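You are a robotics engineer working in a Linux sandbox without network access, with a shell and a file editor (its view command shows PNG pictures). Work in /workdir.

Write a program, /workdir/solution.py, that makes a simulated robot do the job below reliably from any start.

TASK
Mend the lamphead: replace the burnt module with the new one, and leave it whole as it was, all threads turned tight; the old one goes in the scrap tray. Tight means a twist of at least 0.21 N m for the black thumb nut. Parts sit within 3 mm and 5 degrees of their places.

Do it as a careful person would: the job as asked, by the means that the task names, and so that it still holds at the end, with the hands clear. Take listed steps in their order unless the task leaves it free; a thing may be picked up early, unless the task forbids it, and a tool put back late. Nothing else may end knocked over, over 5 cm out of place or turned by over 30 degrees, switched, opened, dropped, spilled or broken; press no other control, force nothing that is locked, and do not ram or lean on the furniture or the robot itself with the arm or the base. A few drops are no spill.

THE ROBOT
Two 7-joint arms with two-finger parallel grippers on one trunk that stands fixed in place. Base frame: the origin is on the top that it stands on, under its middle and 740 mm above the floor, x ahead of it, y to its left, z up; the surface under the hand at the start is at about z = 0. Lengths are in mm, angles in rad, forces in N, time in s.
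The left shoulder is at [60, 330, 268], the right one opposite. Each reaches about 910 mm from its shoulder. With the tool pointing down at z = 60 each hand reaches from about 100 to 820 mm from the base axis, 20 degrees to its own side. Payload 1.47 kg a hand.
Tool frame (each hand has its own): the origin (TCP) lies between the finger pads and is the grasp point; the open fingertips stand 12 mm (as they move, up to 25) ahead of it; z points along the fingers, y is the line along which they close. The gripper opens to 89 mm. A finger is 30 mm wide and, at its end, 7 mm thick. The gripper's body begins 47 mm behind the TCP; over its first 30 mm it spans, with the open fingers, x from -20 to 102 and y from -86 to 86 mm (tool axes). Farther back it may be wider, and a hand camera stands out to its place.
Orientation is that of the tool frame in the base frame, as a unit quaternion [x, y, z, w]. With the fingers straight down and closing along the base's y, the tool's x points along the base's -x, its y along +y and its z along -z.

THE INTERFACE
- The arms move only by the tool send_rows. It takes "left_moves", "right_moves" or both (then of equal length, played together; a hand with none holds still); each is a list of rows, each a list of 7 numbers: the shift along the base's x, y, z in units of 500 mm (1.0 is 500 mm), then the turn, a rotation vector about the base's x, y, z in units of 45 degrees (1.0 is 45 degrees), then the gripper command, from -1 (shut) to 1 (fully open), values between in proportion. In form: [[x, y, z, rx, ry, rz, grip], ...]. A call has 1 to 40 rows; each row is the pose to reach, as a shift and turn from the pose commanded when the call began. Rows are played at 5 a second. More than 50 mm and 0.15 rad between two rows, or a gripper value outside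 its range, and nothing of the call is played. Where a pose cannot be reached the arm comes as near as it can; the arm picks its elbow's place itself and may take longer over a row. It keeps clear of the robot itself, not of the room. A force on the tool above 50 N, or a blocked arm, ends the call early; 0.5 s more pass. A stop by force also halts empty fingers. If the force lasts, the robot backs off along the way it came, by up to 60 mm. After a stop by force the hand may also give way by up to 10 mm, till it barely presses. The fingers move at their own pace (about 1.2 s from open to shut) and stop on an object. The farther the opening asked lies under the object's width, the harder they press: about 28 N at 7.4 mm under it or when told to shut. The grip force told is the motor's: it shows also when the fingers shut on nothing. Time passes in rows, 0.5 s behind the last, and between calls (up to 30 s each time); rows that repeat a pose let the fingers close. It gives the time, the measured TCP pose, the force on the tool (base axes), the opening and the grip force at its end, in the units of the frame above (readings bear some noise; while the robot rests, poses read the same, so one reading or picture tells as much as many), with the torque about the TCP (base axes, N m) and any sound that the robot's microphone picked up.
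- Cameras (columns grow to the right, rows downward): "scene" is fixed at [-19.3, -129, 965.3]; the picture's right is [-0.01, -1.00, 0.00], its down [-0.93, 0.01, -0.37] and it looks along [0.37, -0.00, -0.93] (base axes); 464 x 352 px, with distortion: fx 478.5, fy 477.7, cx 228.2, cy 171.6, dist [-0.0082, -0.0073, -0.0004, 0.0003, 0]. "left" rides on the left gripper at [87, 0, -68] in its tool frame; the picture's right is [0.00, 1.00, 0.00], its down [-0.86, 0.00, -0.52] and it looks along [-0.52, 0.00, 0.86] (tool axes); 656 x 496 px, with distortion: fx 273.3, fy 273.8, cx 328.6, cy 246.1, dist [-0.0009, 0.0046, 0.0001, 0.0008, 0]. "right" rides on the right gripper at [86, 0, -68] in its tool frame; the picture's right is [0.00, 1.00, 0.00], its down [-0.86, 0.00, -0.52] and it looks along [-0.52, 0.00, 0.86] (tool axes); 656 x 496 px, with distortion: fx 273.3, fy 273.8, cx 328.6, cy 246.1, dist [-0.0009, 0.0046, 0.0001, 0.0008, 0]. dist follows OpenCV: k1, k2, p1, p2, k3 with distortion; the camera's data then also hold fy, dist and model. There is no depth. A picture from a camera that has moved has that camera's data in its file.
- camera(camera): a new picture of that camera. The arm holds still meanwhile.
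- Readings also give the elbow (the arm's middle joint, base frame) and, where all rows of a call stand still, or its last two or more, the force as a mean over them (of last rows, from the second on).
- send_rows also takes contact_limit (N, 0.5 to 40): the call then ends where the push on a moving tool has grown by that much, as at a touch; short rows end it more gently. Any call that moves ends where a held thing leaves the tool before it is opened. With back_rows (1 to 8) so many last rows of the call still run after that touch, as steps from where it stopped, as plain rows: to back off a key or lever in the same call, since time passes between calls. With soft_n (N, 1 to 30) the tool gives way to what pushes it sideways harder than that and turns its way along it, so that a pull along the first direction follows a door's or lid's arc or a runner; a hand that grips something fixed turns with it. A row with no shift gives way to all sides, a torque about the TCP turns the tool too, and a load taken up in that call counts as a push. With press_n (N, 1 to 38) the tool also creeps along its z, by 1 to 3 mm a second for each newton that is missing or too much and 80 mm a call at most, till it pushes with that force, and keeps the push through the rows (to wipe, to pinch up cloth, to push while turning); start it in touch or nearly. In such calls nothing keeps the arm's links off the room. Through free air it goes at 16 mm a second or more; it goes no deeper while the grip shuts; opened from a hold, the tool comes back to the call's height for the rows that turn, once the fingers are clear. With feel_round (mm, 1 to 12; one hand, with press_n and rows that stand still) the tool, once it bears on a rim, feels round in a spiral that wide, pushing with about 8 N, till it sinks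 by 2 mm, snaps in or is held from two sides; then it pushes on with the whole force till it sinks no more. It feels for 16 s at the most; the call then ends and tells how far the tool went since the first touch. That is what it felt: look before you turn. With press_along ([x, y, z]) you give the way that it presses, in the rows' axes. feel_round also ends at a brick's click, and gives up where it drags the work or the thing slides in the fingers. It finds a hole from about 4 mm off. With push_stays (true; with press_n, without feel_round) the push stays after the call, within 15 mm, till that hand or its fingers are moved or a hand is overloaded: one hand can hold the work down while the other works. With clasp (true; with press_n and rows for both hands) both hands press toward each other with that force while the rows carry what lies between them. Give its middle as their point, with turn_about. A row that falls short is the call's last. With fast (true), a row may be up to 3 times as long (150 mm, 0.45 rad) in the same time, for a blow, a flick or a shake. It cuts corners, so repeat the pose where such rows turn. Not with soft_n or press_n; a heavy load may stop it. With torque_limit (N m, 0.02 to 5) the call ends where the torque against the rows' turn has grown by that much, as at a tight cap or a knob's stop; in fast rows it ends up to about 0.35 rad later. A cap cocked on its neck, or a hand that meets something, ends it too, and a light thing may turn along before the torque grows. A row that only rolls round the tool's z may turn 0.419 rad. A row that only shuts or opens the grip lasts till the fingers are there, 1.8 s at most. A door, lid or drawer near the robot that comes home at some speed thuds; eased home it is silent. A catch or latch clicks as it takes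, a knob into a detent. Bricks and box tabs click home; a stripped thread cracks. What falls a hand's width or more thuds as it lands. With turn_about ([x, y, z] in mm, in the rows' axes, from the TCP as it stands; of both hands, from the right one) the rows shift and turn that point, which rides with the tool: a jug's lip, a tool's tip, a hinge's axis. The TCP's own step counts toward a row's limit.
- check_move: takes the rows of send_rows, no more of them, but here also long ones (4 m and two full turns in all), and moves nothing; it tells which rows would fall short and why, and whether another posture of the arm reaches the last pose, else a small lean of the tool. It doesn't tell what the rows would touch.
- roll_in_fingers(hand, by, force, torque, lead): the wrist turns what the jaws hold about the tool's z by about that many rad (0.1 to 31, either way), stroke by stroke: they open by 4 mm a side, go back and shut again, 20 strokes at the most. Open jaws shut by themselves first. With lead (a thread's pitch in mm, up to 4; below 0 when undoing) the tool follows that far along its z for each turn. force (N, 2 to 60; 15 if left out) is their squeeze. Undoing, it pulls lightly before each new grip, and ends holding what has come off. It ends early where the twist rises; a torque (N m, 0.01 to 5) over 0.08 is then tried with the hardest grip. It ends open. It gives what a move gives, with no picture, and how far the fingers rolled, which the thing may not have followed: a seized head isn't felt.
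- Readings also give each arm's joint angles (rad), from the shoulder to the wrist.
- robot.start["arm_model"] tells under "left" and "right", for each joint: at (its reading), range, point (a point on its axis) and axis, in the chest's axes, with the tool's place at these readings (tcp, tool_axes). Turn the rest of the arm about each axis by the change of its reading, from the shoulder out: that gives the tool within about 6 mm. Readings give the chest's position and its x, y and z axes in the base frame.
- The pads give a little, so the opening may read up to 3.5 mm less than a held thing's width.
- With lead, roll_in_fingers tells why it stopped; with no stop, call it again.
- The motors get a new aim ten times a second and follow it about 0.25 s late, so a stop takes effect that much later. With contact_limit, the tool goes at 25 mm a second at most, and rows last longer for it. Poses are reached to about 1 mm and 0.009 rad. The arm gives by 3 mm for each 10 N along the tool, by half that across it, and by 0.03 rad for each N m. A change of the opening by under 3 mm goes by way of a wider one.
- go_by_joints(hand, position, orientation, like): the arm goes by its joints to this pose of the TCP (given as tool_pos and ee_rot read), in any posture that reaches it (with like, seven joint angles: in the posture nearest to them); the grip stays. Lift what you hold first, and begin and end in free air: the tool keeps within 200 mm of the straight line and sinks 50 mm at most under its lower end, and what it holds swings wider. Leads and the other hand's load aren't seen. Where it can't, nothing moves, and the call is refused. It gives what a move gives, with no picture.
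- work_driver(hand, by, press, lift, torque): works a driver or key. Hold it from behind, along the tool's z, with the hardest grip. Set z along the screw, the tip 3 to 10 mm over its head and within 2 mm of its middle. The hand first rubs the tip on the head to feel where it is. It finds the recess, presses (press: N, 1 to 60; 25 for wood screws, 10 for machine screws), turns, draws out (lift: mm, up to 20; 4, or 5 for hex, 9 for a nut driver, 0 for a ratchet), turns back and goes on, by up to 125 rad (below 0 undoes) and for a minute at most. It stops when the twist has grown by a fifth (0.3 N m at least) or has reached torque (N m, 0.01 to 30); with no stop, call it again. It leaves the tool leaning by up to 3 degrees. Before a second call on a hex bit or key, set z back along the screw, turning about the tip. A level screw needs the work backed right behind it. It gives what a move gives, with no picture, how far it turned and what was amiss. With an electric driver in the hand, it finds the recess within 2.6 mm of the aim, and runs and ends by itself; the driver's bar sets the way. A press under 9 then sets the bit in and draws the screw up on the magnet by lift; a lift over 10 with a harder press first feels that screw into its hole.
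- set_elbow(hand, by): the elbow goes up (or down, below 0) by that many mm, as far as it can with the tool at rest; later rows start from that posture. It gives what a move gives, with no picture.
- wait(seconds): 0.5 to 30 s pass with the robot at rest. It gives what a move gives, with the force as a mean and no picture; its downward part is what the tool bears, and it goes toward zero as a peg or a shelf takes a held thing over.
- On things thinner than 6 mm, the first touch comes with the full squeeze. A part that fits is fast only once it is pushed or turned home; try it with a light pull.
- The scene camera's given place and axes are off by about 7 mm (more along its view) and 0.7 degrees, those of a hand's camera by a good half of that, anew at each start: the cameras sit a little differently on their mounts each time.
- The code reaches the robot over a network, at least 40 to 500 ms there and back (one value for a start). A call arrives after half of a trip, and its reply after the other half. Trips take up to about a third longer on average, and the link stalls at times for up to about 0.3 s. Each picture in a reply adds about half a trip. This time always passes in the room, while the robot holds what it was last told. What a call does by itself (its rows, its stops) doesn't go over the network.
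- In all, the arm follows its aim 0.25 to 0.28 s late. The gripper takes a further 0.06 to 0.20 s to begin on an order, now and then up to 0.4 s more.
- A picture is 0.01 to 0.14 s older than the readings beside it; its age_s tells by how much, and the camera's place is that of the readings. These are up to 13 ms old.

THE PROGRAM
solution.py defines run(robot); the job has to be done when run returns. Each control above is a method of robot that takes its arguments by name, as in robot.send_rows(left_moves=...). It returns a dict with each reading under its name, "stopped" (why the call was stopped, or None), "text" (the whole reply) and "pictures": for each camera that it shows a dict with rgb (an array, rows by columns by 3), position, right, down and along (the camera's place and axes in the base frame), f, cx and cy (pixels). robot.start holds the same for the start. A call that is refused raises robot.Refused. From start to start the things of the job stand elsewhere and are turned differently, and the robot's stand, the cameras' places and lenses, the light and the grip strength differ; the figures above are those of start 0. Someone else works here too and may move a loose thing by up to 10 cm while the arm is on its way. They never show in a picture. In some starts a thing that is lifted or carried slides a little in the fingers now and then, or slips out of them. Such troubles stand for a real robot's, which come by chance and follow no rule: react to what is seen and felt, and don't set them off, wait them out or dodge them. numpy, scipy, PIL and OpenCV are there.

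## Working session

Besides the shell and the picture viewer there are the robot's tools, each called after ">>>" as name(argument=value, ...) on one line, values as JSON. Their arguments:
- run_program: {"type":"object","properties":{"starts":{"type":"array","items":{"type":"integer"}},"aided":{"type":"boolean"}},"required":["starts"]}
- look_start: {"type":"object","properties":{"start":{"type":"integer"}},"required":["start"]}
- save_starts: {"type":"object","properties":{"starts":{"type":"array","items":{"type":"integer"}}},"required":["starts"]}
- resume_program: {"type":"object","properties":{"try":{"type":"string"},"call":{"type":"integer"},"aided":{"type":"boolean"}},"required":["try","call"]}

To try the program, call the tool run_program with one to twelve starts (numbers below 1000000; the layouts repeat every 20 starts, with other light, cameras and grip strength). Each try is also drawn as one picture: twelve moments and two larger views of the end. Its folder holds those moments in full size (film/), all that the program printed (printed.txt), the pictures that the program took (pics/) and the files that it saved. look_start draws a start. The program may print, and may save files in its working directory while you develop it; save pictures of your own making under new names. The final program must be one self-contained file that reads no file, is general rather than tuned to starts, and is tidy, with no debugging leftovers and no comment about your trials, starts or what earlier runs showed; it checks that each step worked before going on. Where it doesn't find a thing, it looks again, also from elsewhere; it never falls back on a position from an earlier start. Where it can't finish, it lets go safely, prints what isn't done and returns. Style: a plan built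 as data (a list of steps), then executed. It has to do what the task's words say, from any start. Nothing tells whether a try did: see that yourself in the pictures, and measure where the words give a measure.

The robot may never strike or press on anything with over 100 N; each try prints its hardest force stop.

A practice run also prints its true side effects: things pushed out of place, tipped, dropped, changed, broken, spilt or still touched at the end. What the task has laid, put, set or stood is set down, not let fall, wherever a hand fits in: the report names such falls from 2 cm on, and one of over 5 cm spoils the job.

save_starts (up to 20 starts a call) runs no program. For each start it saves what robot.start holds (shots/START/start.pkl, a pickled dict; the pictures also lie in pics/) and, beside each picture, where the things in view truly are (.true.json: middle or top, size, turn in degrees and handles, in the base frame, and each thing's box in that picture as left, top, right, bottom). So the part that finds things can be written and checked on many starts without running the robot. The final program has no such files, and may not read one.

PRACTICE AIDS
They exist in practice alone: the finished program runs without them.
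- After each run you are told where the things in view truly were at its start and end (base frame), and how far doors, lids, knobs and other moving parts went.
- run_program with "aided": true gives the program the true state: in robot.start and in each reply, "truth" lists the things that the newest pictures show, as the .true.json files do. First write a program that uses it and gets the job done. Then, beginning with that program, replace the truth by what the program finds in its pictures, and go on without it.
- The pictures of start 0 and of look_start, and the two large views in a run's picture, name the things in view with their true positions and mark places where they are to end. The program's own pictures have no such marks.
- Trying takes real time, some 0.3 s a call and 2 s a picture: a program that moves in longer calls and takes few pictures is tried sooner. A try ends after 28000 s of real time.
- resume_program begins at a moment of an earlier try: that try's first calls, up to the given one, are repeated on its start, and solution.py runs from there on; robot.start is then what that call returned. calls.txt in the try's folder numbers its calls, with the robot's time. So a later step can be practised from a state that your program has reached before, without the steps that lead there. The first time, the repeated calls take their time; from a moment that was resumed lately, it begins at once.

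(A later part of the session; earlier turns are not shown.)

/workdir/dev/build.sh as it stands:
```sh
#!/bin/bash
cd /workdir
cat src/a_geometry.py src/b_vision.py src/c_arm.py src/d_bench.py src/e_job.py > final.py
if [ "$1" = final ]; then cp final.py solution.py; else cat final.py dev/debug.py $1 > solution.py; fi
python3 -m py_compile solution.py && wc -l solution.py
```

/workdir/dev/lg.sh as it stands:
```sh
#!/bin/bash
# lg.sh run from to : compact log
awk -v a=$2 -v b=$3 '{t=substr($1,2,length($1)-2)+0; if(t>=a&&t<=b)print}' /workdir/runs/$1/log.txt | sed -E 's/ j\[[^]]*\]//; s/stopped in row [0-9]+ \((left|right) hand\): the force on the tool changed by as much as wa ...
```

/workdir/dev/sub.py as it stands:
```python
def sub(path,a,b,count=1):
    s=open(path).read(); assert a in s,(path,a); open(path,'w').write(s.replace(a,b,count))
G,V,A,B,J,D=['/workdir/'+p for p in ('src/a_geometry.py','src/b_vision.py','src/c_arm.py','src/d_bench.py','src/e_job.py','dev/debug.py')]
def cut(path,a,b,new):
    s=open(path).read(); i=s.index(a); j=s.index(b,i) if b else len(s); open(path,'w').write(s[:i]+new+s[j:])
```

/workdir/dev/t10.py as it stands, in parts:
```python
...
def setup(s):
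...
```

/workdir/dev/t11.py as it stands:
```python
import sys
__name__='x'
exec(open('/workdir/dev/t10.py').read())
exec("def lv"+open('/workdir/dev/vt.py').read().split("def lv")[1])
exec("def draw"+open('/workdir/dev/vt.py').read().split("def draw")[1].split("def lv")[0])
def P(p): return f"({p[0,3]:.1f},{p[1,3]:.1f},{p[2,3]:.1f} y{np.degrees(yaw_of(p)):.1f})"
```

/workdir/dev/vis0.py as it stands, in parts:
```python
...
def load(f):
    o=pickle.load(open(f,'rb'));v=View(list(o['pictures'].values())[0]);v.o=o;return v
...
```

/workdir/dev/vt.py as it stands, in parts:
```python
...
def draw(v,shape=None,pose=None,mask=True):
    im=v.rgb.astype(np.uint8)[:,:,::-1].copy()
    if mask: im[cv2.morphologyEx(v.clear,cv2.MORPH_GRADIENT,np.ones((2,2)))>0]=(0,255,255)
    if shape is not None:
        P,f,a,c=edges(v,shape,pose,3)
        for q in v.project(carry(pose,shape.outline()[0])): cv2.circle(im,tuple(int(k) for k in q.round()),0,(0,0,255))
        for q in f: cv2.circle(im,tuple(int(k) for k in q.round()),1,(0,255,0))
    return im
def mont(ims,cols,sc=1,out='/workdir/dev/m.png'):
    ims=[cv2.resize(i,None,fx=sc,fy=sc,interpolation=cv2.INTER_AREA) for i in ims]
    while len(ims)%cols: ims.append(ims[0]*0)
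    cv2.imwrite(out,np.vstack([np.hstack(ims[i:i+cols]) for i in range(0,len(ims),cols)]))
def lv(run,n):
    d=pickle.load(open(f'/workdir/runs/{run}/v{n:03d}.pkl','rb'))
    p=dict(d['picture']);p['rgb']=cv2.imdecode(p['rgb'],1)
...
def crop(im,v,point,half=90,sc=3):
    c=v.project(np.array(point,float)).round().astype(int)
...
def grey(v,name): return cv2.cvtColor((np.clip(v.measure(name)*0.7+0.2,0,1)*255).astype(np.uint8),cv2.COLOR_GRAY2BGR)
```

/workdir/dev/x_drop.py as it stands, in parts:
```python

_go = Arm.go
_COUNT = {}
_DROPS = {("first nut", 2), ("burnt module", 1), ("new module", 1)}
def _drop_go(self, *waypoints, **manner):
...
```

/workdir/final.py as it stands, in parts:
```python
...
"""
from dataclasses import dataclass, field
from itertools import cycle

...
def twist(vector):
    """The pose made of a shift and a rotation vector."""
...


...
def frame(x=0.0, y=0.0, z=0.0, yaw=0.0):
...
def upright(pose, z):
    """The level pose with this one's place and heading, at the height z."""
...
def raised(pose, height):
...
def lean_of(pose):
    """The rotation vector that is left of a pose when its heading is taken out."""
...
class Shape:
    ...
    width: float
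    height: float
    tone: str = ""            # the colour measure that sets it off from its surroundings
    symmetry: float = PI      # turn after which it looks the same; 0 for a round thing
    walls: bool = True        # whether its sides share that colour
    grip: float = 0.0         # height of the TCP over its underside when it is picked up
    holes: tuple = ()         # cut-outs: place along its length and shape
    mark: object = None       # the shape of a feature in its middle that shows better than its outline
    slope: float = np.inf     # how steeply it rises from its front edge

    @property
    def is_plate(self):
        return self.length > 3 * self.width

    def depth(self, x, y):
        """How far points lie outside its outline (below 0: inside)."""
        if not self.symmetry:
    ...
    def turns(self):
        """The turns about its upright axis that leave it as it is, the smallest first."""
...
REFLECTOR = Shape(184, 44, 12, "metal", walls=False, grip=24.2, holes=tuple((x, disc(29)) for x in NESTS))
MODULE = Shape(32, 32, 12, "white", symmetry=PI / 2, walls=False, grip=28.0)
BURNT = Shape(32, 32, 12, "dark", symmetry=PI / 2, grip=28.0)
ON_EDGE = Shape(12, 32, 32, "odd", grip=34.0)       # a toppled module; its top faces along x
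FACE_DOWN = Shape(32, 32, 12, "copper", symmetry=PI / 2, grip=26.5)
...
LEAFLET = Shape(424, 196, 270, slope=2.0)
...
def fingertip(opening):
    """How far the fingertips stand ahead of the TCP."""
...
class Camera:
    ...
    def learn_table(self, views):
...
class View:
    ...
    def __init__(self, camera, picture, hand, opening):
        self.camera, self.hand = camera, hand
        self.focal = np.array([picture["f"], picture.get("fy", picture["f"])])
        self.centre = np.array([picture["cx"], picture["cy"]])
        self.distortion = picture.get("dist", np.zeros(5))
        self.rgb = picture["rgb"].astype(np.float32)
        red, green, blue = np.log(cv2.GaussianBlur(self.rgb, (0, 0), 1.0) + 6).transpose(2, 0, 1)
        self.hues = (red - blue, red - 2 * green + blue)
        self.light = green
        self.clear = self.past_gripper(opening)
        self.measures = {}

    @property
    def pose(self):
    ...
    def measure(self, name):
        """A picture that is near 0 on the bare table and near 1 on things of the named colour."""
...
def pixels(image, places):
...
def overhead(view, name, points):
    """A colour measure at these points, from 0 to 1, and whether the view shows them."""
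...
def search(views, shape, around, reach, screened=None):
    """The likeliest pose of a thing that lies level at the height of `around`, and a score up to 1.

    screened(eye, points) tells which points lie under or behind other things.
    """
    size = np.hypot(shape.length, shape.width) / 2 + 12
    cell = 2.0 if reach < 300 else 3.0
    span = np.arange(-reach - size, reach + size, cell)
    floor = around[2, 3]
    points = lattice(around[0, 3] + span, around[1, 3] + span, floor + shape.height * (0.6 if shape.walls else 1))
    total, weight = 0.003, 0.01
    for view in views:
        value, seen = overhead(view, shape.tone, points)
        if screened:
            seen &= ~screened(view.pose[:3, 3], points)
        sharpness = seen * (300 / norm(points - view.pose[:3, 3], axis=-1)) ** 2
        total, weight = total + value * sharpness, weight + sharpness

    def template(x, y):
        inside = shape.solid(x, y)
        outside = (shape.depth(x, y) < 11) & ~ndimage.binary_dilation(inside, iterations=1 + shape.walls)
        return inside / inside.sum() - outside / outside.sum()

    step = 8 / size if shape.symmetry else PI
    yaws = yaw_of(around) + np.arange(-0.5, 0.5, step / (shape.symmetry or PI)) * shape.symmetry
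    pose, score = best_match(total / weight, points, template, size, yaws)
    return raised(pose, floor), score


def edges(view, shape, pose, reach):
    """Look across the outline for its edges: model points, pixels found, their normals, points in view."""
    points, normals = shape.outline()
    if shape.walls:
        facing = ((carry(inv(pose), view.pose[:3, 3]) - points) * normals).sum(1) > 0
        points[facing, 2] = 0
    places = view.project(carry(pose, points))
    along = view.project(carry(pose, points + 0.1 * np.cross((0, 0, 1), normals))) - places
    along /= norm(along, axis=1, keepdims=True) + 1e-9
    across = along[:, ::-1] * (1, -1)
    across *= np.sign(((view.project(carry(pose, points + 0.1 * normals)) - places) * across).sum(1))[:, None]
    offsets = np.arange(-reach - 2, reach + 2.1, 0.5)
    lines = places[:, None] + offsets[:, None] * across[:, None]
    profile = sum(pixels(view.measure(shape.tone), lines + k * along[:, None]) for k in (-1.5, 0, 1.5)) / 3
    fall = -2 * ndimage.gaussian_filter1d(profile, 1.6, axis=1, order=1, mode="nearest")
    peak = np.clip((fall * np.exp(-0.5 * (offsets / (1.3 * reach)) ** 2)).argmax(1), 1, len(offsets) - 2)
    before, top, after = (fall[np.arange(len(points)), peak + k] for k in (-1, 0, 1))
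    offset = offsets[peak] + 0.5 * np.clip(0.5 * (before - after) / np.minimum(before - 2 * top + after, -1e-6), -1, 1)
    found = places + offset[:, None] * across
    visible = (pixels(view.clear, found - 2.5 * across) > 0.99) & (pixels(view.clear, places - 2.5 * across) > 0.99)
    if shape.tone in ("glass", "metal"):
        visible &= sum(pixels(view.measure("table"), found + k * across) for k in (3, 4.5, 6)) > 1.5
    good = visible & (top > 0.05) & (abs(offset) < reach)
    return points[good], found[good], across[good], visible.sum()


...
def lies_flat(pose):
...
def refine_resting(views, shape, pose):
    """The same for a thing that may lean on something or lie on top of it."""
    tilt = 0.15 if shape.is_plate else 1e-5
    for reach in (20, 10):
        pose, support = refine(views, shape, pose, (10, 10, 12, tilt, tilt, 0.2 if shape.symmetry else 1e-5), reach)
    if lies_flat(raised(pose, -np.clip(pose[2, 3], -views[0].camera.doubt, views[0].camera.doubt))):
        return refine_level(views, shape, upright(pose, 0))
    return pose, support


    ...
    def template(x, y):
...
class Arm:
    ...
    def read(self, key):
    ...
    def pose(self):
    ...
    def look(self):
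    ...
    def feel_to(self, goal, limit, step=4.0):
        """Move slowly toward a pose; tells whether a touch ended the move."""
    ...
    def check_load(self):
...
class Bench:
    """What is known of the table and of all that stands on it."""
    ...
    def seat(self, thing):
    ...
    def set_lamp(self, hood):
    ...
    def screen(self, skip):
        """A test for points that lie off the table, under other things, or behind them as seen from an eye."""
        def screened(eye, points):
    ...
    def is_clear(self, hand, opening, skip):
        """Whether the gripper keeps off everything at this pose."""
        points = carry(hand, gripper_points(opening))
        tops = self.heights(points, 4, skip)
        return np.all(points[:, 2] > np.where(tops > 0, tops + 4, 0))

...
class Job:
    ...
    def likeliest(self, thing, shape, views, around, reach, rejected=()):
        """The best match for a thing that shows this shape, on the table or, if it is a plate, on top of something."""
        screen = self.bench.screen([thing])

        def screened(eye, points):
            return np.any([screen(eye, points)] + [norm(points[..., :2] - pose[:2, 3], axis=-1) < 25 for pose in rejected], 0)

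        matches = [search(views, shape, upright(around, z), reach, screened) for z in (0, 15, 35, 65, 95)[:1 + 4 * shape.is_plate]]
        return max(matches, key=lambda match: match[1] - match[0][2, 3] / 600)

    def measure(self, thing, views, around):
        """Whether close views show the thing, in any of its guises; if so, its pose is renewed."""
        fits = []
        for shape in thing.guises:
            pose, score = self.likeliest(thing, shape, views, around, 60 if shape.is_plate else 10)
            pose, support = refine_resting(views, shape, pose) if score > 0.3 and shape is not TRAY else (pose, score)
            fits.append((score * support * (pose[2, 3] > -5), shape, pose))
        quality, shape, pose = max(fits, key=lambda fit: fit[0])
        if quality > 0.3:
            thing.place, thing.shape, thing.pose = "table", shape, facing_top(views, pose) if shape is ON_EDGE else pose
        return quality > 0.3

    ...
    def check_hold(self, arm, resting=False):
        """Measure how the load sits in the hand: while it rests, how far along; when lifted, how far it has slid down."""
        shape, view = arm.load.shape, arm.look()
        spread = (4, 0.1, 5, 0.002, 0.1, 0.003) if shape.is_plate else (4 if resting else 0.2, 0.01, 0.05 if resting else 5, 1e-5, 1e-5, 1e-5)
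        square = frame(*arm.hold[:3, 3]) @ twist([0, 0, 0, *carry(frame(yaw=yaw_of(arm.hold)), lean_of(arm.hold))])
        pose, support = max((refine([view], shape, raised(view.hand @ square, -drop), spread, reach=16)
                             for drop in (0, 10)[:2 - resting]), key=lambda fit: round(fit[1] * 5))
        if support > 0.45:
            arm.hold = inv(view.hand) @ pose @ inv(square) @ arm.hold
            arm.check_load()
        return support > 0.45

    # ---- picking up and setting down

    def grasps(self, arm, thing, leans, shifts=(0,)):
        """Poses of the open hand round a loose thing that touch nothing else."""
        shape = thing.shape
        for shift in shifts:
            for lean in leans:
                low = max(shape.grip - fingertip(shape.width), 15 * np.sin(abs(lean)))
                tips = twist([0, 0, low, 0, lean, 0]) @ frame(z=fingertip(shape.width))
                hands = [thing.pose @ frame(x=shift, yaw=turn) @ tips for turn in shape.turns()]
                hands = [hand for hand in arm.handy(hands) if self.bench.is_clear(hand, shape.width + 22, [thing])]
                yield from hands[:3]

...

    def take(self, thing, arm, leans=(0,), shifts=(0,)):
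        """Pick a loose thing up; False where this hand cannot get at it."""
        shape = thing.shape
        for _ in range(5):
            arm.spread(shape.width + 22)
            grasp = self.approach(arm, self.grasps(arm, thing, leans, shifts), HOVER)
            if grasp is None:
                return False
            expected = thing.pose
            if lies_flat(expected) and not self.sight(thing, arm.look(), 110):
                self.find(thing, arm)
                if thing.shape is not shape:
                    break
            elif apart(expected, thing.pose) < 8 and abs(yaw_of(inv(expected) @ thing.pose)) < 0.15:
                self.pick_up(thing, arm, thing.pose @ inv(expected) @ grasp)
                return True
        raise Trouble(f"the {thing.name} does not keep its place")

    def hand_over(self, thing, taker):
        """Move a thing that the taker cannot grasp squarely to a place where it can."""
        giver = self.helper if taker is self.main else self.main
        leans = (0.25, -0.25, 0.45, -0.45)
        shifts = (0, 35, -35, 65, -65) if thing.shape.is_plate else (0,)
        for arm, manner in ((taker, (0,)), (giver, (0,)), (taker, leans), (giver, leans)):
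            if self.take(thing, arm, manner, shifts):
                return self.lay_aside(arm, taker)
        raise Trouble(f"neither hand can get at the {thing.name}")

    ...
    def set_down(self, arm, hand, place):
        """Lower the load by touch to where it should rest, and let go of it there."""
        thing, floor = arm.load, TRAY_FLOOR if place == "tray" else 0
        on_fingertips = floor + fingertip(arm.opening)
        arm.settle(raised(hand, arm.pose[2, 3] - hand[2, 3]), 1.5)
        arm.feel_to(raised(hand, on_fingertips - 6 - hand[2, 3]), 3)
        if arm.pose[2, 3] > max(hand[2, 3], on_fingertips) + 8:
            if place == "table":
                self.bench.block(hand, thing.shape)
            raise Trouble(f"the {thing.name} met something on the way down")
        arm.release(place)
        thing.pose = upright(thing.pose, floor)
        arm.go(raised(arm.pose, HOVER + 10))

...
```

View /workdir/dev/m.png

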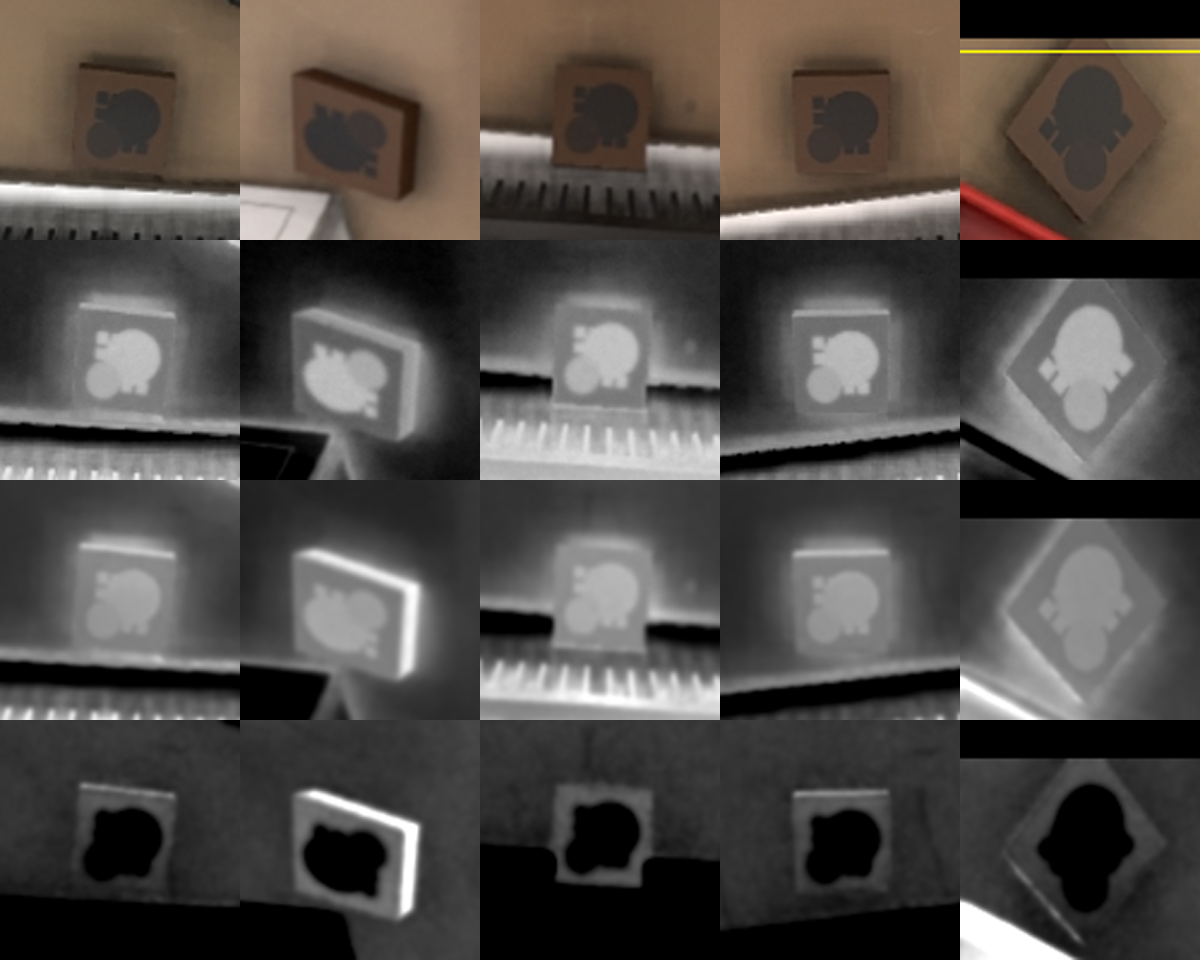

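```bash
cd /workdir; dev/lg.sh 020_start3 737 935 230 | grep -v "set_f\|search\|^.[0-9]*. move.*None" | cut -c1-200 | head -40; cat > /tmp/a.py <<'E'
exec(open('/workdir/dev/t11.py').read())
ims=[]
for s,n in ((0,29),(5,30),(7,30),(9,29),(12,29)):
    v=lv(f'020_start{s}',n); c=[x for x in v.d['truth'] if 'burnt' in x['name']][0]['centre']
    v.measure('red');tint=v.hues[1]-v.camera.table[1]; cool=v.camera.table[0]-v.hues[0]
    v.measures['a']=tint/0.1;v.measures['b']=np.clip(np.maximum(tint/0.1,abs(cool)/0.2),-0.3,1)
    ims.append([crop(x,v,c,50,2.4) for x in (grey(v,'a'),grey(v,'b'))])
mont([i[k] for k in range(2) for i in ims],5,1)
E
python3 /tmp/a.py
```

```text
[737] !!!!! set the new module in the new module slipped out of the fingers
[737]    slip at (200.4,-97.4,64.8 y104.0 l0.2,-0.3) 0.2 None []
[737]    lost new module (200.4,-97.7,36.8 y-76.0 l-0.2,0.2)
[737] ===== free the hands
[741] ===== set the new module in
[748] look 36 (225.5,-90.9,169.5 y18.1 l-0.4,-0.1) module[200, -98, 6]y17.0t0 nut[179, -40, 9]y74.0t0
[759] look 37 (177.3,-108,149.6 y-154.7 l0.1,-0.1) module[200, -98, 6]y17.0t0 nut[179, -40, 9]y74.0t0
[765] look 38 (193.2,-74.1,150.2 y102.8 l0.2,-0.0) module[200, -98, 6]y17.0t0 nut[179, -40, 9]y74.0t0
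[771] look 39 (224,-90.9,150.6 y16.6 l0.3,0.2) module[200, -98, 6]y17.0t0 nut[179, -40, 9]y74.0t0
[771] refine [view37 view38 view39] white (201.1,-96.9,0.0 y-73.4) . 20 -> [(200.3,-97.3,-0.1 y-73.0) 1.00] 
[771] refine [view37 view38 view39] white (200.3,-97.3,-0.1 y-73.0) . 10 -> [(200.3,-97.3,-0.1 y-73.0) 1.00] 
[771] refine [view37 view38 view39] white (200.3,-97.3,0.0 y-73.0) . 10 False -> [(200.3,-97.3,-0.0 y-73.0) 1.00] 
[771] refine [view37 view38 view39] odd (208.7,-95.4,0.0 y15.3) . 20 -> [(206.7,-95.2,-6.7 y16.4) 0.63] 
[771] refine [view37 view38 view39] odd (206.7,-95.2,-6.7 y16.4) . 10 -> [(206.7,-95.2,-6.7 y16.4) 0.63] 
[771] measure . new module [view37 view38 view39] (199.7,-98.3,0.0 y-68.1) -> True (200.3,-97.3,0.0 y-73.0)white
[778] look 40 (199.9,-98.1,68.6 y106.7 l-0.2,-0.1) module[200, -98, 6]y17.0t0 nut[179, -40, 9]y74.0t0
[778] refine [view40] white (199.7,-98,0.0 y-78.3) . 10 False -> [(200.3,-97.4,-0.0 y-72.9) 1.00] 
[784] look 41 (200.7,-97.4,26.9 y107.2 l0.2,0.1) module[200, -97, 6]y17.0t0 nut[179, -40, 9]y74.0t0
[784] refine [view41] white (200.6,-97.3,-0.0 y107.2) . -> [(200.6,-97.5,-0.0 y107.2) 0.89] 
[784] check_hold . -> True  hold(0,-0,-26.9 y-180.0 l0.2,0.1)
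[790] look 42 (300,6.6,103.4 y90.2 l0,0.2) module[300, 6, 83]y0.0t0 nut[179, -40, 9]y74.0t0 burnt module[392, 24, 10]y-70.0t0 scrap tray[403, 12, 15]y96.0t0
[790] refine [view42] white (300,6.6,76.5 y90.2 l-0.2,0.0) . -> [(300,6.6,80.5 y90.2 l-0.2,0.0) 0.42] 
[790] refine [view42] white (300,6.6,66.5 y90.2 l-0.2,0.0) . -> [(300,6.6,80.5 y90.2 l-0.2,0.0) 0.42] 
[790] check_hold . -> False  hold(0,-0,-26.9 y-180.0 l0.2,0.1)
[790] !!!!! set the new module in the new module has slid in the fingers
[790] ===== free the hands
[804] move (400,140.1,19.0 y180.0 l0.2,0.1) -> TOUCH  @(400.4,140.4,26.6 y179.9 l0.2,0.1) op32.0 F[-1.3, 0.3, -0.2]
[806] look 43 (400.5,139.8,78.1 y179.9 l0.2,0.1) module[401, 140, 6]y90.0t0 burnt module[392, 24, 10]y-70.0t0 scrap tray[403, 12, 15]y96.0t0
[806] refine [view43] white (399.8,139.7,0.0 y7.8) . 10 False -> [(400.7,140.2,0.0 y-0.0) 1.00] 
[806] ===== set the new module in
[808] look 44 (401.1,141.2,70.6 y179.9 l0.2,0.1) module[401, 140, 6]y90.0t0 burnt module[392, 24, 10]y-70.0t0 scrap tray[403, 12, 15]y96.0t0
[808] refine [view44] white (400.1,141.6,0.0 y7.9) . 10 False -> [(400.9,140.3,0.0 y-0.1) 1.00] 
[815] look 45 (401,140,28.3 y180.0 l0.3,0.1) module[401, 140, 6]y90.0t0 burnt module[392, 24, 10]y-70.0t0 scrap tray[403, 12, 15]y96.0t0
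[815] refine [view45] white (400.9,139.8,0.0 y180.0) . -> [(401.1,139.8,0.0 y180.0) 0.88] 
[815] check_hold . -> True  hold(-0,0,-28.3 y-180.0 l0.3,0.1)
[822] look 46 (301.6,7.3,104.8 y90.2 l0.3,0.2) module[302, 8, 83]y0.0t0 burnt module[392, 24, 10]y-70.0t0 scrap tray[403, 12, 15]y96.0t0
[822] refine [view46] white (301.4,7.2,76.5 y90.2) . -> [(301.4,7.2,80.5 y90.2) 0.36] 
[822] refine [view46] white (301.4,7.2,66.5 y90.2) . -> [(301.4,7.2,80.2 y90.2) 0.38] 
[822] check_hold . -> False  hold(-0,0,-28.3 y-180.0 l0.3,0.1)
[822] !!!!! set the new module in the new module has slid in the fingers
```

View /workdir/dev/m.png

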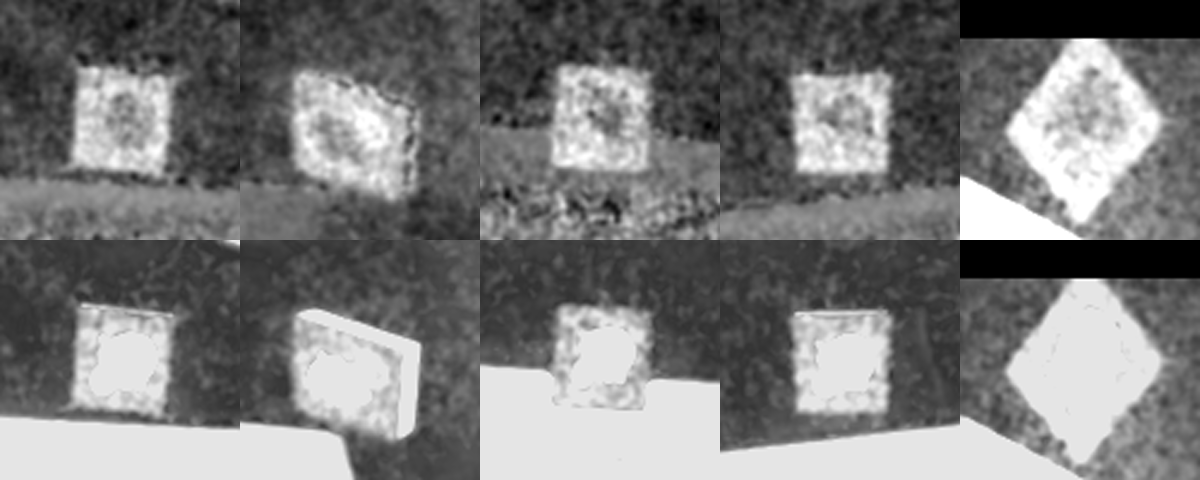

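```bash
cd /workdir; dev/lg.sh 020_start3 875 900 230 | cut -c1-200 | tail -12; grep -h -B3 "check_hold" runs/018_start*/log.txt runs/020_start19/log.txt | grep "refine.*white" | awk '{print $NF, $(NF-2), $(NF-3)}' | tr '\n' ';' | cut -c1-1100; cat > /tmp/a.py <<'E'
exec(open('/workdir/dev/t11.py').read())
ims=[]
for s,n in ((3,41),(3,42)):
    v=lv(f'020_start{s}',n); p=v.hand@v.d['hold']
    ims+=[crop(x,v,p[:3,3],110,1.8) for x in (draw(v,MODULE,p),grey(v,'white'),grey(v,'copper'))]
mont(ims,3,1)
E
python3 /tmp/a.py
```

```text
[885] refine [view54] white (299.8,6.2,77.5 y90.0 l0.2,0.3) . -> [(299.8,6.1,79.9 y90.0 l0.2,0.3) 0.78] 
[885] refine [view54] white (299.8,6.2,67.5 y90.0 l0.2,0.3) . -> [(299.8,6.2,79.8 y90.0 l0.2,0.3) 0.75] 
[885] check_hold . -> True  hold(-0.5,0,-25.4 y-180.0 l0.2,-0.3)
[886] move (300.1,6.4,86.4 y90.0 l0.2,-0.3) -> None  @(299.5,6.1,86.0 y90.0 l0.2,-0.5) op31.8 F[0.2, -0.3, -0.9]
[888] move (300,6.4,86.4 y90.0 l0.2,-0.4) -> None  @(299.6,6,86.3 y90.0 l0.2,-0.5) op31.8 F[-0.1, -0.4, -0.1]
[888] move (300,6.3,86.4 y90.0 l0.2,-0.4) -> None  @(301.1,6.3,86.1 y90.0 l0.2,-0.5) op31.8 F[0.1, -0.1, -0.9]
[889] move (300.4,6.4,86.3 y90.0 l0.2,-0.4) -> None  @(300.4,7,86.8 y90.0 l0.4,-0.1) op31.8 F[-1, 0.2, -1.8]
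[890] move (300.2,6.6,86.5 y90.0 l0.3,-0.3) -> None  @(300,6.2,86.4 y90.0 l0.2,-0.5) op31.8 F[-0.5, 0.4, -1.4]
[892] move (300.1,6.4,67.4 y90.0 l0.2,-0.3) -> TOUCH  @(300,6,74.0 y90.0 l0.2,-0.5) op31.8 F[-1.4, 0.5, 1.7]
[899] move (300,6,74.0 y90.0 l0.2,-0.5) -> stopped in row 2 (left hand): it sank and bears again, or is held from two sides; the commanded pose is now the measured one  @(299.5,5.8,73.9 y90.2 l-0.2,-0
[899] !!!!! set the new module in the new module does not go down into its nest
[899] ===== free the hands
0.83] y-159.3 [(163.3,-252.4,-0.0;0.89] y-89.8 [(98.6,-115.9,0.0;0.55] y-90.2 [(201.1,-94.4,76.2;0.55] y-90.2 [(201.1,-94.4,76.2;0.87] y-172.5 [(359.8,-190.4,0.0;0.51] y-90.3 [(251.2,-142.1,74.8;0.51] y-90.3 [(251.2,-142.1,74.7;0.72] y24.8 [(400.1,-83.6,0.0;0.87] y-59.2 [(360.5,-41.2,0.0;0.59] y-89.8 [(250.6,-144.2,76.4;0.59] y-89.8 [(250.6,-144.3,76.3;0.87] y-151.1 [(205.1,-163.4,0.0;0.82] y-89.9 [(300.0,-194.1,75.0;0.24] y-89.9 [(300.1,-194.1,51.6;0.88] y-157.2 [(333.9,-300.4,0.0;0.65] y-90.2 [(247.3,-197.6,75.5;0.65] y-90.2 [(247.2,-197.6,75.5;0.94] y-133.2 [(390.2,-72.3,0.0;0.86] y-90.2 [(299.6,-193.7,76.0;0.89] y-90.2 [(299.6,-193.7,76.0;0.94] y163.2 [(297.5,-300.9,0.0;0.74] y-90.5 [(247.2,-43.1,77.2;0.72] y-90.5 [(247.2,-43.2,77.1;0.89] y149.8 [(440.8,-283.8,0.0;0.53] y90.2 [(299.5,-293.2,74.6;0.22] y90.2 [(299.5,-293.2,66.3;0.94] y142.4 [(284.0,-180.6,0.0;0.61] y-90.2 [(199.9,-93.6,75.9;0.61] y-90.2 [(200.0,-93.6,75.8;0.89] y-139.1 [(191.0,-178.5,0.0;0.76] y-90.2 [(298.9,-244.1,75.4;0.76] y-90.2 [(298.9,-244.1,75.4;0.92] y128.0 [(422.8,-394.1,0.0;0.89] y179.0 [(433.9,-381.3,0.
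```

View /workdir/dev/m.png

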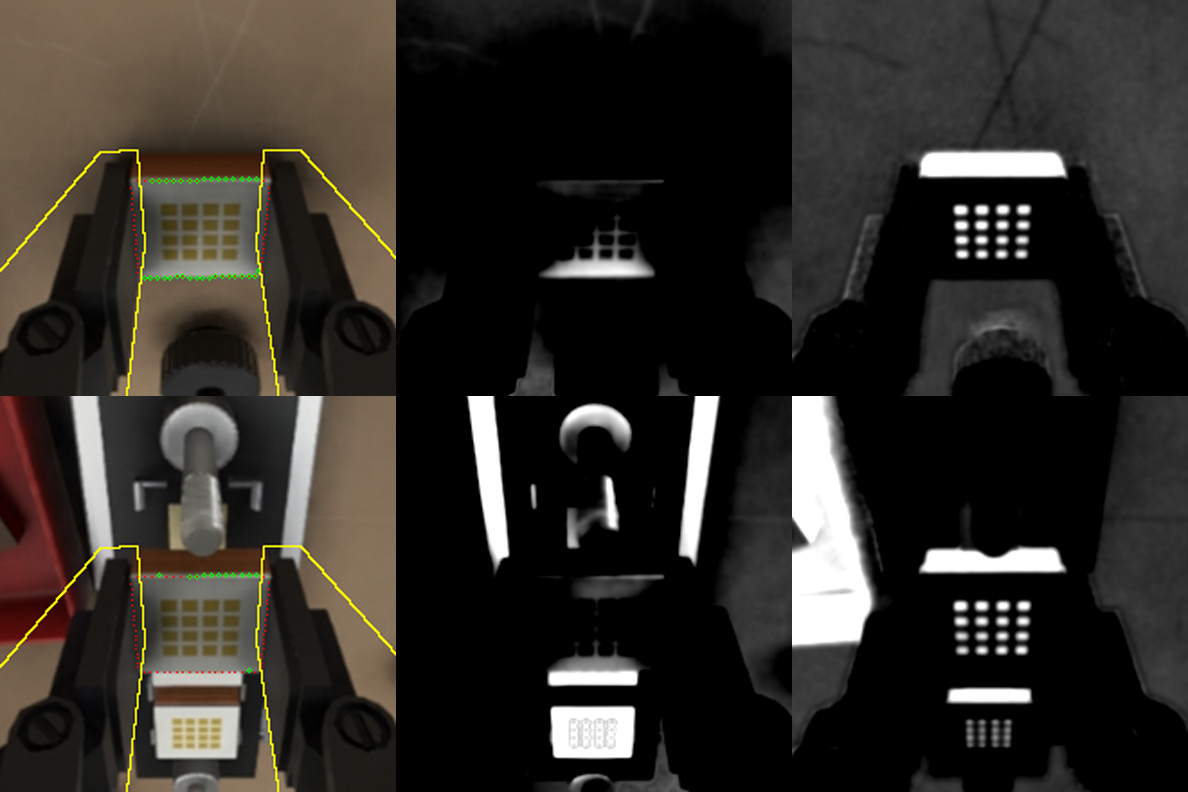

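```bash
cd /workdir; rm -rf dev/src_020; cp -r src dev/src_020; cat > /tmp/e9.py <<'E'
exec(open('/workdir/dev/sub.py').read())
sub(G,"from dataclasses import dataclass, field\n","from dataclasses import dataclass, field, replace\n")
sub(G,'''    slope: float = np.inf ''','''    core: str = ""            # a second colour that its middle must show
    shaded: str = ""          # the colour measure to use in the fingers' shade, if it is another
    slope: float = np.inf ''')
sub(G,'''MODULE = Shape(32, 32, 12, "white", symmetry=PI / 2, walls=False, grip=28.0)
BURNT = Shape(32, 32, 12, "dark", symmetry=PI / 2, grip=28.0)
''','''MODULE = Shape(32, 32, 12, "white", symmetry=PI / 2, walls=False, grip=28.0, core="yellow", shaded="metal")
BURNT = replace(MODULE, tone="scorched", core="dark", shaded="")
''')
sub(V,'''            self.measures = {
                "table": ((odd < 0.055) & (light > -0.8)).astype(np.float32),
''','''            table, smooth = (odd < 0.055) & (light > -0.8), cv2.GaussianBlur(tint, (0, 0), 1.2)
            self.measures = {
                "table": table.astype(np.float32),
                "warm": (table | (cool < -0.3)).astype(np.float32),
                "yellow": -smooth / 0.2,
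                "scorched": np.clip(np.minimum(smooth / 0.1, 4 - smooth / 0.1), -0.3, 1.0),
''')
sub(V,'pixels(view.measure("table"), found + k','pixels(view.measure("warm"), found + k')
cut(V,'''    total, weight = 0.003, 0.01
''','''    def template(x, y):
        inside''','''    total, core, weight = 0.003, 0.0, 0.01
    for view in views:
        value, seen = overhead(view, shape.tone, points)
        if screened:
            seen &= ~screened(view.pose[:3, 3], points)
        sharpness = seen * (300 / norm(points - view.pose[:3, 3], axis=-1)) ** 2
        total, weight = total + value * sharpness, weight + sharpness
        if shape.core:
            core += overhead(view, shape.core, points)[0] * sharpness
    if shape.core:
        total *= ndimage.maximum_filter(np.minimum(2 * core / weight, 1), 2 * round(8 / cell) + 1)

''')
sub(V,'''    tilt = 0.15 if shape.is_plate else 1e-5
''','''    tilt = 0.15 if shape.symmetry else 1e-5
''')
sub(V,'''    if lies_flat(raised(pose, -np.clip(pose[2, 3], -views[0].camera.doubt, views[0].camera.doubt))):
''','''    if abs(pose[2, 3]) < 2.5 + views[0].camera.doubt and norm(lean_of(pose)) * shape.length < 8:
''')
sub(J,'''        """The best match for a thing that shows this shape, on the table or, if it is a plate, on top of something."""''',
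'''        """The best match for a thing that shows this shape, on the table or on top of something."""''')
sub(J,'''        matches = [search(views, shape, upright(around, z), reach, screened) for z in (0, 15, 35, 65, 95)[:1 + 4 * shape.is_plate]]
''','''        floors = (0, 15, 35, 65, 95) if shape.is_plate else (0, 12.5) if shape.core else (0,)
        matches = [search(views, shape, upright(around, z), reach, screened) for z in floors]
''')
sub(J,'''        shape, view = arm.load.shape, arm.look()
''','''        shape, view = replace(arm.load.shape, tone=arm.load.shape.shaded or arm.load.shape.tone), arm.look()
''')
sub(J,'''        if support > 0.45:
            arm.hold = inv(view.hand) @ pose @ inv(square) @ arm.hold
            arm.check_load()
        return support > 0.45
''','''        if support > 0.35:
            arm.hold = inv(view.hand) @ pose @ inv(square) @ arm.hold
            arm.check_load()
        return support > 0.35
''')
sub(J,'''    def grasps(self, arm, thing, leans, shifts=(0,)):''','''    def grasps(self, arm, thing, leans, shifts):''')
sub(J,'''        for shift in shifts:
            for lean in leans:
                low = max(shape.grip - fingertip(shape.width), 15 * np.sin(abs(lean)))
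                tips = twist([0, 0, low, 0, lean, 0]) @ frame(z=fingertip(shape.width))
                hands = [thing.pose @ frame(x=shift, yaw=turn) @ tips for turn in shape.turns()]
''','''        for along, up in shifts:
            for lean in leans:
                low = max(shape.grip - fingertip(shape.width) + up, 15 * np.sin(abs(lean)))
                tips = twist([along, 0, low, 0, lean, 0]) @ frame(z=fingertip(shape.width))
                hands = [thing.pose @ frame(yaw=turn) @ tips for turn in shape.turns()]
''')
sub(J,"leans=(0,), shifts=(0,)):","leans=(0,), shifts=((0, 0),)):")
sub(J,'''        shifts = (0, 35, -35, 65, -65) if thing.shape.is_plate else (0,)
''','''        alongs = (0, 35, -35, 65, -65) if thing.shape.is_plate else (0, 7, -7)
        shifts = [(along, up) for up in (0, 3.5) for along in alongs]
''')
sub(J,'''        arm.feel_to(raised(hand, on_fingertips - 6 - hand[2, 3]), 3)
''','''        arm.feel_to(raised(hand, max(-4, on_fingertips - 1.5 - hand[2, 3])), 3, step=3)
''')
E
python3 /tmp/e9.py; dev/build.sh; cat > /tmp/a.py <<'E'
exec(open('/workdir/dev/t11.py').read())
import re
def scene(run,n,s):
    # bench filled from the truth lists of the run
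    j,b,a=setup(s if s in B else 0); T={}
    for k in range(20,n+6):
        try: d=pickle.load(open(f'/workdir/runs/{run}/v{k:03d}.pkl','rb'))
        except: break
        for x in d['truth']:
            if 'centre' in x and d['load'] is None: T[x['name']+(str(round(x['centre'][1]/100)) if 'nut' in x['name'] else '')]=x
    fr=lambda x,z=0:frame(*x['centre'][:2],z,np.radians(x['yaw']))
    m=re.search(r'camera \[.*\] \(([-\d.]+),([-\d.]+),0.0 y([-\d.]+)',open(f'/workdir/runs/{run}/log.txt').read())
    b.set_lamp(frame(float(m[1]),float(m[2]),0,np.radians(float(m[3]))))
    if s not in B: b.bare[:]=True;b.fixtures=[]
    for mine,true in (('hood','lamp hood'),('lens plate','lens plate'),('reflector','reflector block'),('scrap tray','scrap tray')):
        j.things[mine].pose=fr(T[true]);j.things[mine].place='table'
    N=[x for k,x in T.items() if 'black thumb' in k and x['centre'][2]<20]
    for nut,x in zip(b.nuts,N+N): nut.pose=fr(x);nut.place='table'
    return j,b,a
if __name__=='x':
  for s,t0,name in ((0,662,'burnt'),(5,780,'burnt'),(7,725,'burnt'),(9,744,'burnt'),(12,765,'burnt'),(2,754,'new')):
    run=f'020_start{s}'; L=open(f'/workdir/runs/{run}/log.txt').read()
    ns=[int(m[2]) for m in re.finditer(r'\[(\d+)\] look \w+ (\d+)',L) if int(m[1])>t0][:5]
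    j,b,a=scene(run,ns[0],s); t=j.things[name+' module']; t.place='lost'
    m=[m for m in re.finditer(r'lost %s module \(([-\d.]+),([-\d.]+)'%name,L)][0]; t.pose=frame(float(m[1]),float(m[2]))
    V=[lv(run,n) for n in ns]
    print(s,[(x['centre'],x['yaw'],x['tilt']) for v in V for x in v.d['truth'] if x['name']==('module' if name=='new' else 'burnt module') and x['centre'][2]<30][:1])
    for v in V[:3]:
        print('  ',v.n,*[f"{sh.tone} {P(p)} {sc:.2f}" for sh in t.guises if sh is not ON_EDGE for p,sc in [j.likeliest(t,sh,[v],t.pose,170)]])
    p,_=j.likeliest(t,t.guises[0],V[:1],t.pose,130)
    for sh in t.guises:
        p1,sc=j.likeliest(t,sh,V[1:4],p,10); p2,su=refine_resting(V[1:4],sh,p1); print('     ',sh.tone,round(sc,2),P(p2),np.degrees(norm(lean_of(p2))).round(),round(su,2))
E
cp /tmp/a.py dev/t12.py; python3 /tmp/a.py
```

```text
1544 solution.py
0 [([368.0, -184.0, 6.0], -93.0, 0)]
   29 scorched (369.3,-184.3,0.0 y-5.3) 0.82 copper (419.3,-220.3,0.0 y7.9) 0.28
   30 scorched (367.3,-184.3,0.0 y-5.3) 0.81 copper (419.3,-220.3,0.0 y7.9) 0.28
   31 scorched (367.3,-184.3,0.0 y-5.3) 0.82 copper (419.3,-220.3,0.0 y7.9) 0.28
      scorched 0.82 (367.6,-184.0,-2.5 y-2.6) 3.0 0.98
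      odd 0.63 (365.8,-183.2,-27.0 y35.5) 4.0 0.43
      copper 0.18 (331.2,-164.1,41.4 y-0.5) 5.0 0.2
5 [([347.0, -15.0, 6.0], -99.0, 0)]
   34 scorched (347.4,-16.6,0.0 y-5.3) 0.85 copper (173.4,117.4,0.0 y7.9) 0.19
   35 scorched (345.4,-14.6,0.0 y-5.3) 0.84 copper (383.4,-200.6,0.0 y-5.3) 0.18
   36 scorched (347.4,-14.6,0.0 y-5.3) 0.90 copper (135.4,-14.6,0.0 y-45.0) 0.19
      scorched 0.86 (347.4,-15.1,-3.4 y-9.0) 2.0 0.94
      odd 0.69 (346.2,-13.9,-32.9 y20.2) 7.0 0.49
      copper 0.25 (367.7,-44.1,6.2 y-6.8) 1.0 0.02
7 [([252.0, -53.0, 11.0], -90.0, 23)]
   30 scorched (254.5,-52.8,12.5 y7.9) 0.73 copper (320.5,-38.8,0.0 y7.9) 0.29
   31 scorched (252.5,-54.8,0.0 y7.9) 0.44 copper (320.5,-38.8,0.0 y7.9) 0.29
   32 scorched (254.5,-50.8,12.5 y7.9) 0.78 copper (320.5,-38.8,0.0 y7.9) 0.29
      scorched 0.57 (248.2,-53.9,4.6 y-0.5) 27.0 0.83
      odd 0.61 (251.7,-51.5,-20.7 y7.8) 9.0 0.62
      copper 0.24 (220.6,-34.4,20.3 y0.9) 4.0 0.17
9 [([373.0, -168.0, 6.0], -96.0, 0)]
   29 scorched (373.0,-168.5,0.0 y-5.3) 0.89 copper (181.0,-140.5,0.0 y7.9) 0.29
   30 scorched (373.0,-168.5,0.0 y-5.3) 0.89 copper (181.0,-140.5,0.0 y7.9) 0.29
   31 scorched (373.0,-168.5,0.0 y-5.3) 0.90 copper (339.0,-360.5,0.0 y7.9) 0.19
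      scorched 0.88 (372.7,-168.3,0.0 y-5.8) 0.0 0.89
      odd 0.66 (369.5,-168.2,-28.0 y34.7) 12.0 0.38
      copper 0.15 (331.4,-147.7,41.4 y0.6) 5.0 0.2
12 [([438.0, 79.0, 6.0], -108.0, 0)]
   34 scorched (437.4,79.3,0.0 y-18.5) 0.86 copper (377.4,243.3,0.0 y7.9) 0.20
   35 scorched (437.4,79.3,0.0 y-18.5) 0.88 copper (631.4,113.3,0.0 y-31.8) 0.25
   36 scorched (437.4,79.3,0.0 y-18.5) 0.85 copper (623.4,-110.7,0.0 y-5.3) 0.22
      scorched 0.84 (438.4,79.2,0.0 y-18.2) 0.0 0.88
      odd 0.66 (436.9,77.0,-28.7 y16.2) 8.0 0.42
      copper 0.18 (455.0,118.8,13.0 y2.2) 7.0 0.3
2 [([333.0, -86.0, 18.0], 101.0, 0)]
   36 white (332.4,-84.3,12.5 y7.9) 0.97 copper (272.4,-274.3,0.0 y7.9) 0.18
   37 white (332.4,-84.3,12.5 y7.9) 0.97 copper (522.4,101.7,0.0 y-5.3) 0.17
   38 white (332.4,-84.3,12.5 y7.9) 0.97 copper (262.4,-274.3,0.0 y7.9) 0.18
      white 0.97 (331.5,-87.2,12.1 y10.7) 9.0 0.65
      odd 0.33 (341.1,-82.9,2.5 y9.6) 3.0 0.67
      copper 0.18 (293.0,-98.7,-17.8 y31.2) 13.0 0.19
```

```bash
cd /workdir; cat > /tmp/b.py <<'E'
exec(open('/workdir/dev/t11.py').read())
import re
class A:
    def look(s): return s.v
    def check_load(s): pass
j,b,a=setup(0)
for run in ['018_start%d'%s for s in (1,4,10,11,13,14,15,16,17,18)]+['020_start3','020_start19']:
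    out=[]
    L=open(f'/workdir/runs/{run}/log.txt').read()
    for n in sorted(set(int(x) for x in re.findall(r'refine \[view(\d+)\] white \S+ y\S+ l\S+ \. -> ',L))):
        v=lv(run,n)
        if v.d['load']!='new module': continue
        T=min([x for x in v.d['truth'] if x['name']=='module'],key=lambda x:norm(np.array(x['centre'])-(v.hand@v.d['hold'])[:3,3]))
        a=A();a.v=v;a.load=j.things['new module'];a.hold=v.d['hold'];rest=v.hand[2,3]<40
        sup=[]
        _r=refine
        def refine(*x,**k):
            r=_r(*x,**k);sup.append(r[1]);return r
        j.check_hold(a,rest);refine=_r
        p=(v.hand@a.hold)[:3,3]+(0,0,6)-T['centre']
        out.append(f"{'R' if rest else 'L'}{max(sup):.2f} dz{p[2]:.1f} dxy{norm(p[:2]):.1f}")
    V=[lv(run,k) for k in range(1,9)]
    C={}
    for v in V: v.camera=C.setdefault(str(v.camera.seat.round(3)),v.camera)
    for c in C.values(): c.learn_table([v for v in V if v.camera is c])
    m=re.search(r'search . white \(350.*-> \[(\S+ \S+) \S+ (\S+)\]',L)
    s=int(run.split('start')[1]); 
    lamp=re.search(r'camera \[.*\] \(([-\d.]+),([-\d.]+),0.0 y([-\d.]+)',L);lf=re.search(r'find_leaflet . . -> \[\(([-\d.]+),([-\d.]+),0.0 y([-\d.]+)',L)
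    b=Bench();b.set_lamp(frame(float(lamp[1]),float(lamp[2]),0,np.radians(float(lamp[3]))));b.fixtures=[(frame(float(lf[1]),float(lf[2]),0,np.radians(float(lf[3]))),LEAFLET)]
    p,sc=search(V,MODULE,frame(350,0,0,-PI/2),620,b.screen([]))
    print(run,' | '.join(out[:6]),'  survey',P(p),round(sc,2),'was',m[1],m[2])
E
python3 /tmp/b.py
```

```text
018_start1 R1.00 dz0.0 dxy3.1 | R1.00 dz0.0 dxy0.4 | L1.00 dz0.3 dxy0.6   survey (163.4,-255.6,0.0 y-82.1) 0.87 was (163.4,-255.6,0.0 y-68.8 0.86
018_start4 R1.00 dz0.0 dxy0.4 | L1.00 dz-0.4 dxy0.2   survey (190.4,-177.6,0.0 y-82.1) 0.84 was (190.4,-177.6,0.0 y-55.6 0.78
018_start10 R1.00 dz0.0 dxy1.0 | L0.97 dz-0.0 dxy0.2   survey (358.4,-189.6,0.0 y-82.1) 0.89 was (358.4,-189.6,0.0 y-82.1 0.83
018_start11 R0.64 dz-0.0 dxy0.3 | R1.00 dz0.0 dxy0.7 | L1.00 dz-0.3 dxy1.0   survey (337.4,-0.6,0.0 y-82.1) 0.75 was (337.4,-0.6,0.0 y-68.8 0.71
018_start13 R1.00 dz0.0 dxy1.2 | L1.00 dz0.1 dxy0.9   survey (202.4,-159.6,0.0 y-82.1) 0.77 was (202.4,-159.6,0.0 y-68.8 0.70
018_start14 R1.00 dz0.0 dxy1.1 | L1.00 dz-0.4 dxy0.5   survey (334.4,-300.6,0.0 y-68.8) 0.92 was (334.4,-300.6,0.0 y-68.8 0.91
018_start15 R1.00 dz0.0 dxy0.6 | L1.00 dz0.3 dxy0.6   survey (388.4,-69.6,0.0 y-121.8) 0.79 was (391.4,-69.6,0.0 y-135.0 0.75
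018_start16 R1.00 dz0.0 dxy0.6 | L1.00 dz0.2 dxy0.3   survey (298.4,-300.6,0.0 y-108.5) 0.91 was (298.4,-300.6,0.0 y-108.5 0.89
018_start17 R1.00 dz0.0 dxy0.9 | L0.64 dz-0.8 dxy1.3   survey (439.4,-285.6,0.0 y-95.3) 0.76 was (439.4,-285.6,0.0 y-95.3 0.71
018_start18 R1.00 dz0.0 dxy0.5 | L1.00 dz0.1 dxy0.4   survey (286.4,-180.6,0.0 y-82.1) 0.73 was (286.4,-180.6,0.0 y-82.1 0.67
020_start3 R1.00 dz0.0 dxy0.5 | R1.00 dz0.0 dxy0.9 | L0.64 dz-1.4 dxy0.6 | R1.00 dz0.0 dxy0.2 | L0.68 dz-0.9 dxy1.0 | R1.00 dz0.0 dxy0.2   survey (241.4,-144.6,0.0 y-68.8) 0.88 was (241.4,-144.6,0.0 y-55.6 0.85
020_start19 R1.00 dz0.0 dxy1.4 | R1.00 dz0.0 dxy0.9 | L1.00 dz0.5 dxy0.2   survey (424.4,-393.6,0.0 y-135.0) 0.87 was (424.4,-393.6,0.0 y-55.6 0.85
```

```bash
cd /workdir; cat > /tmp/e10.py <<'E'
exec(open('/workdir/dev/sub.py').read())
sub(V,"    if abs(pose[2, 3]) < 2.5 + views[0].camera.doubt and","    if -6 < pose[2, 3] < 2.5 + views[0].camera.doubt and")
sub(J,"(pose[2, 3] > -5)","(pose[2, 3] > -2.5)")
sub(B,"np.where(tops > 0, tops + 4, 0)","np.where(tops > 0, tops + 2.5, 0)")
sub('/workdir/dev/x_drop.py','("first nut", 2), ','("first nut", 2), ("second nut", 1), ')
E
python3 /tmp/e10.py; dev/build.sh dev/x_drop.py
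```

```text
1559 solution.py
```

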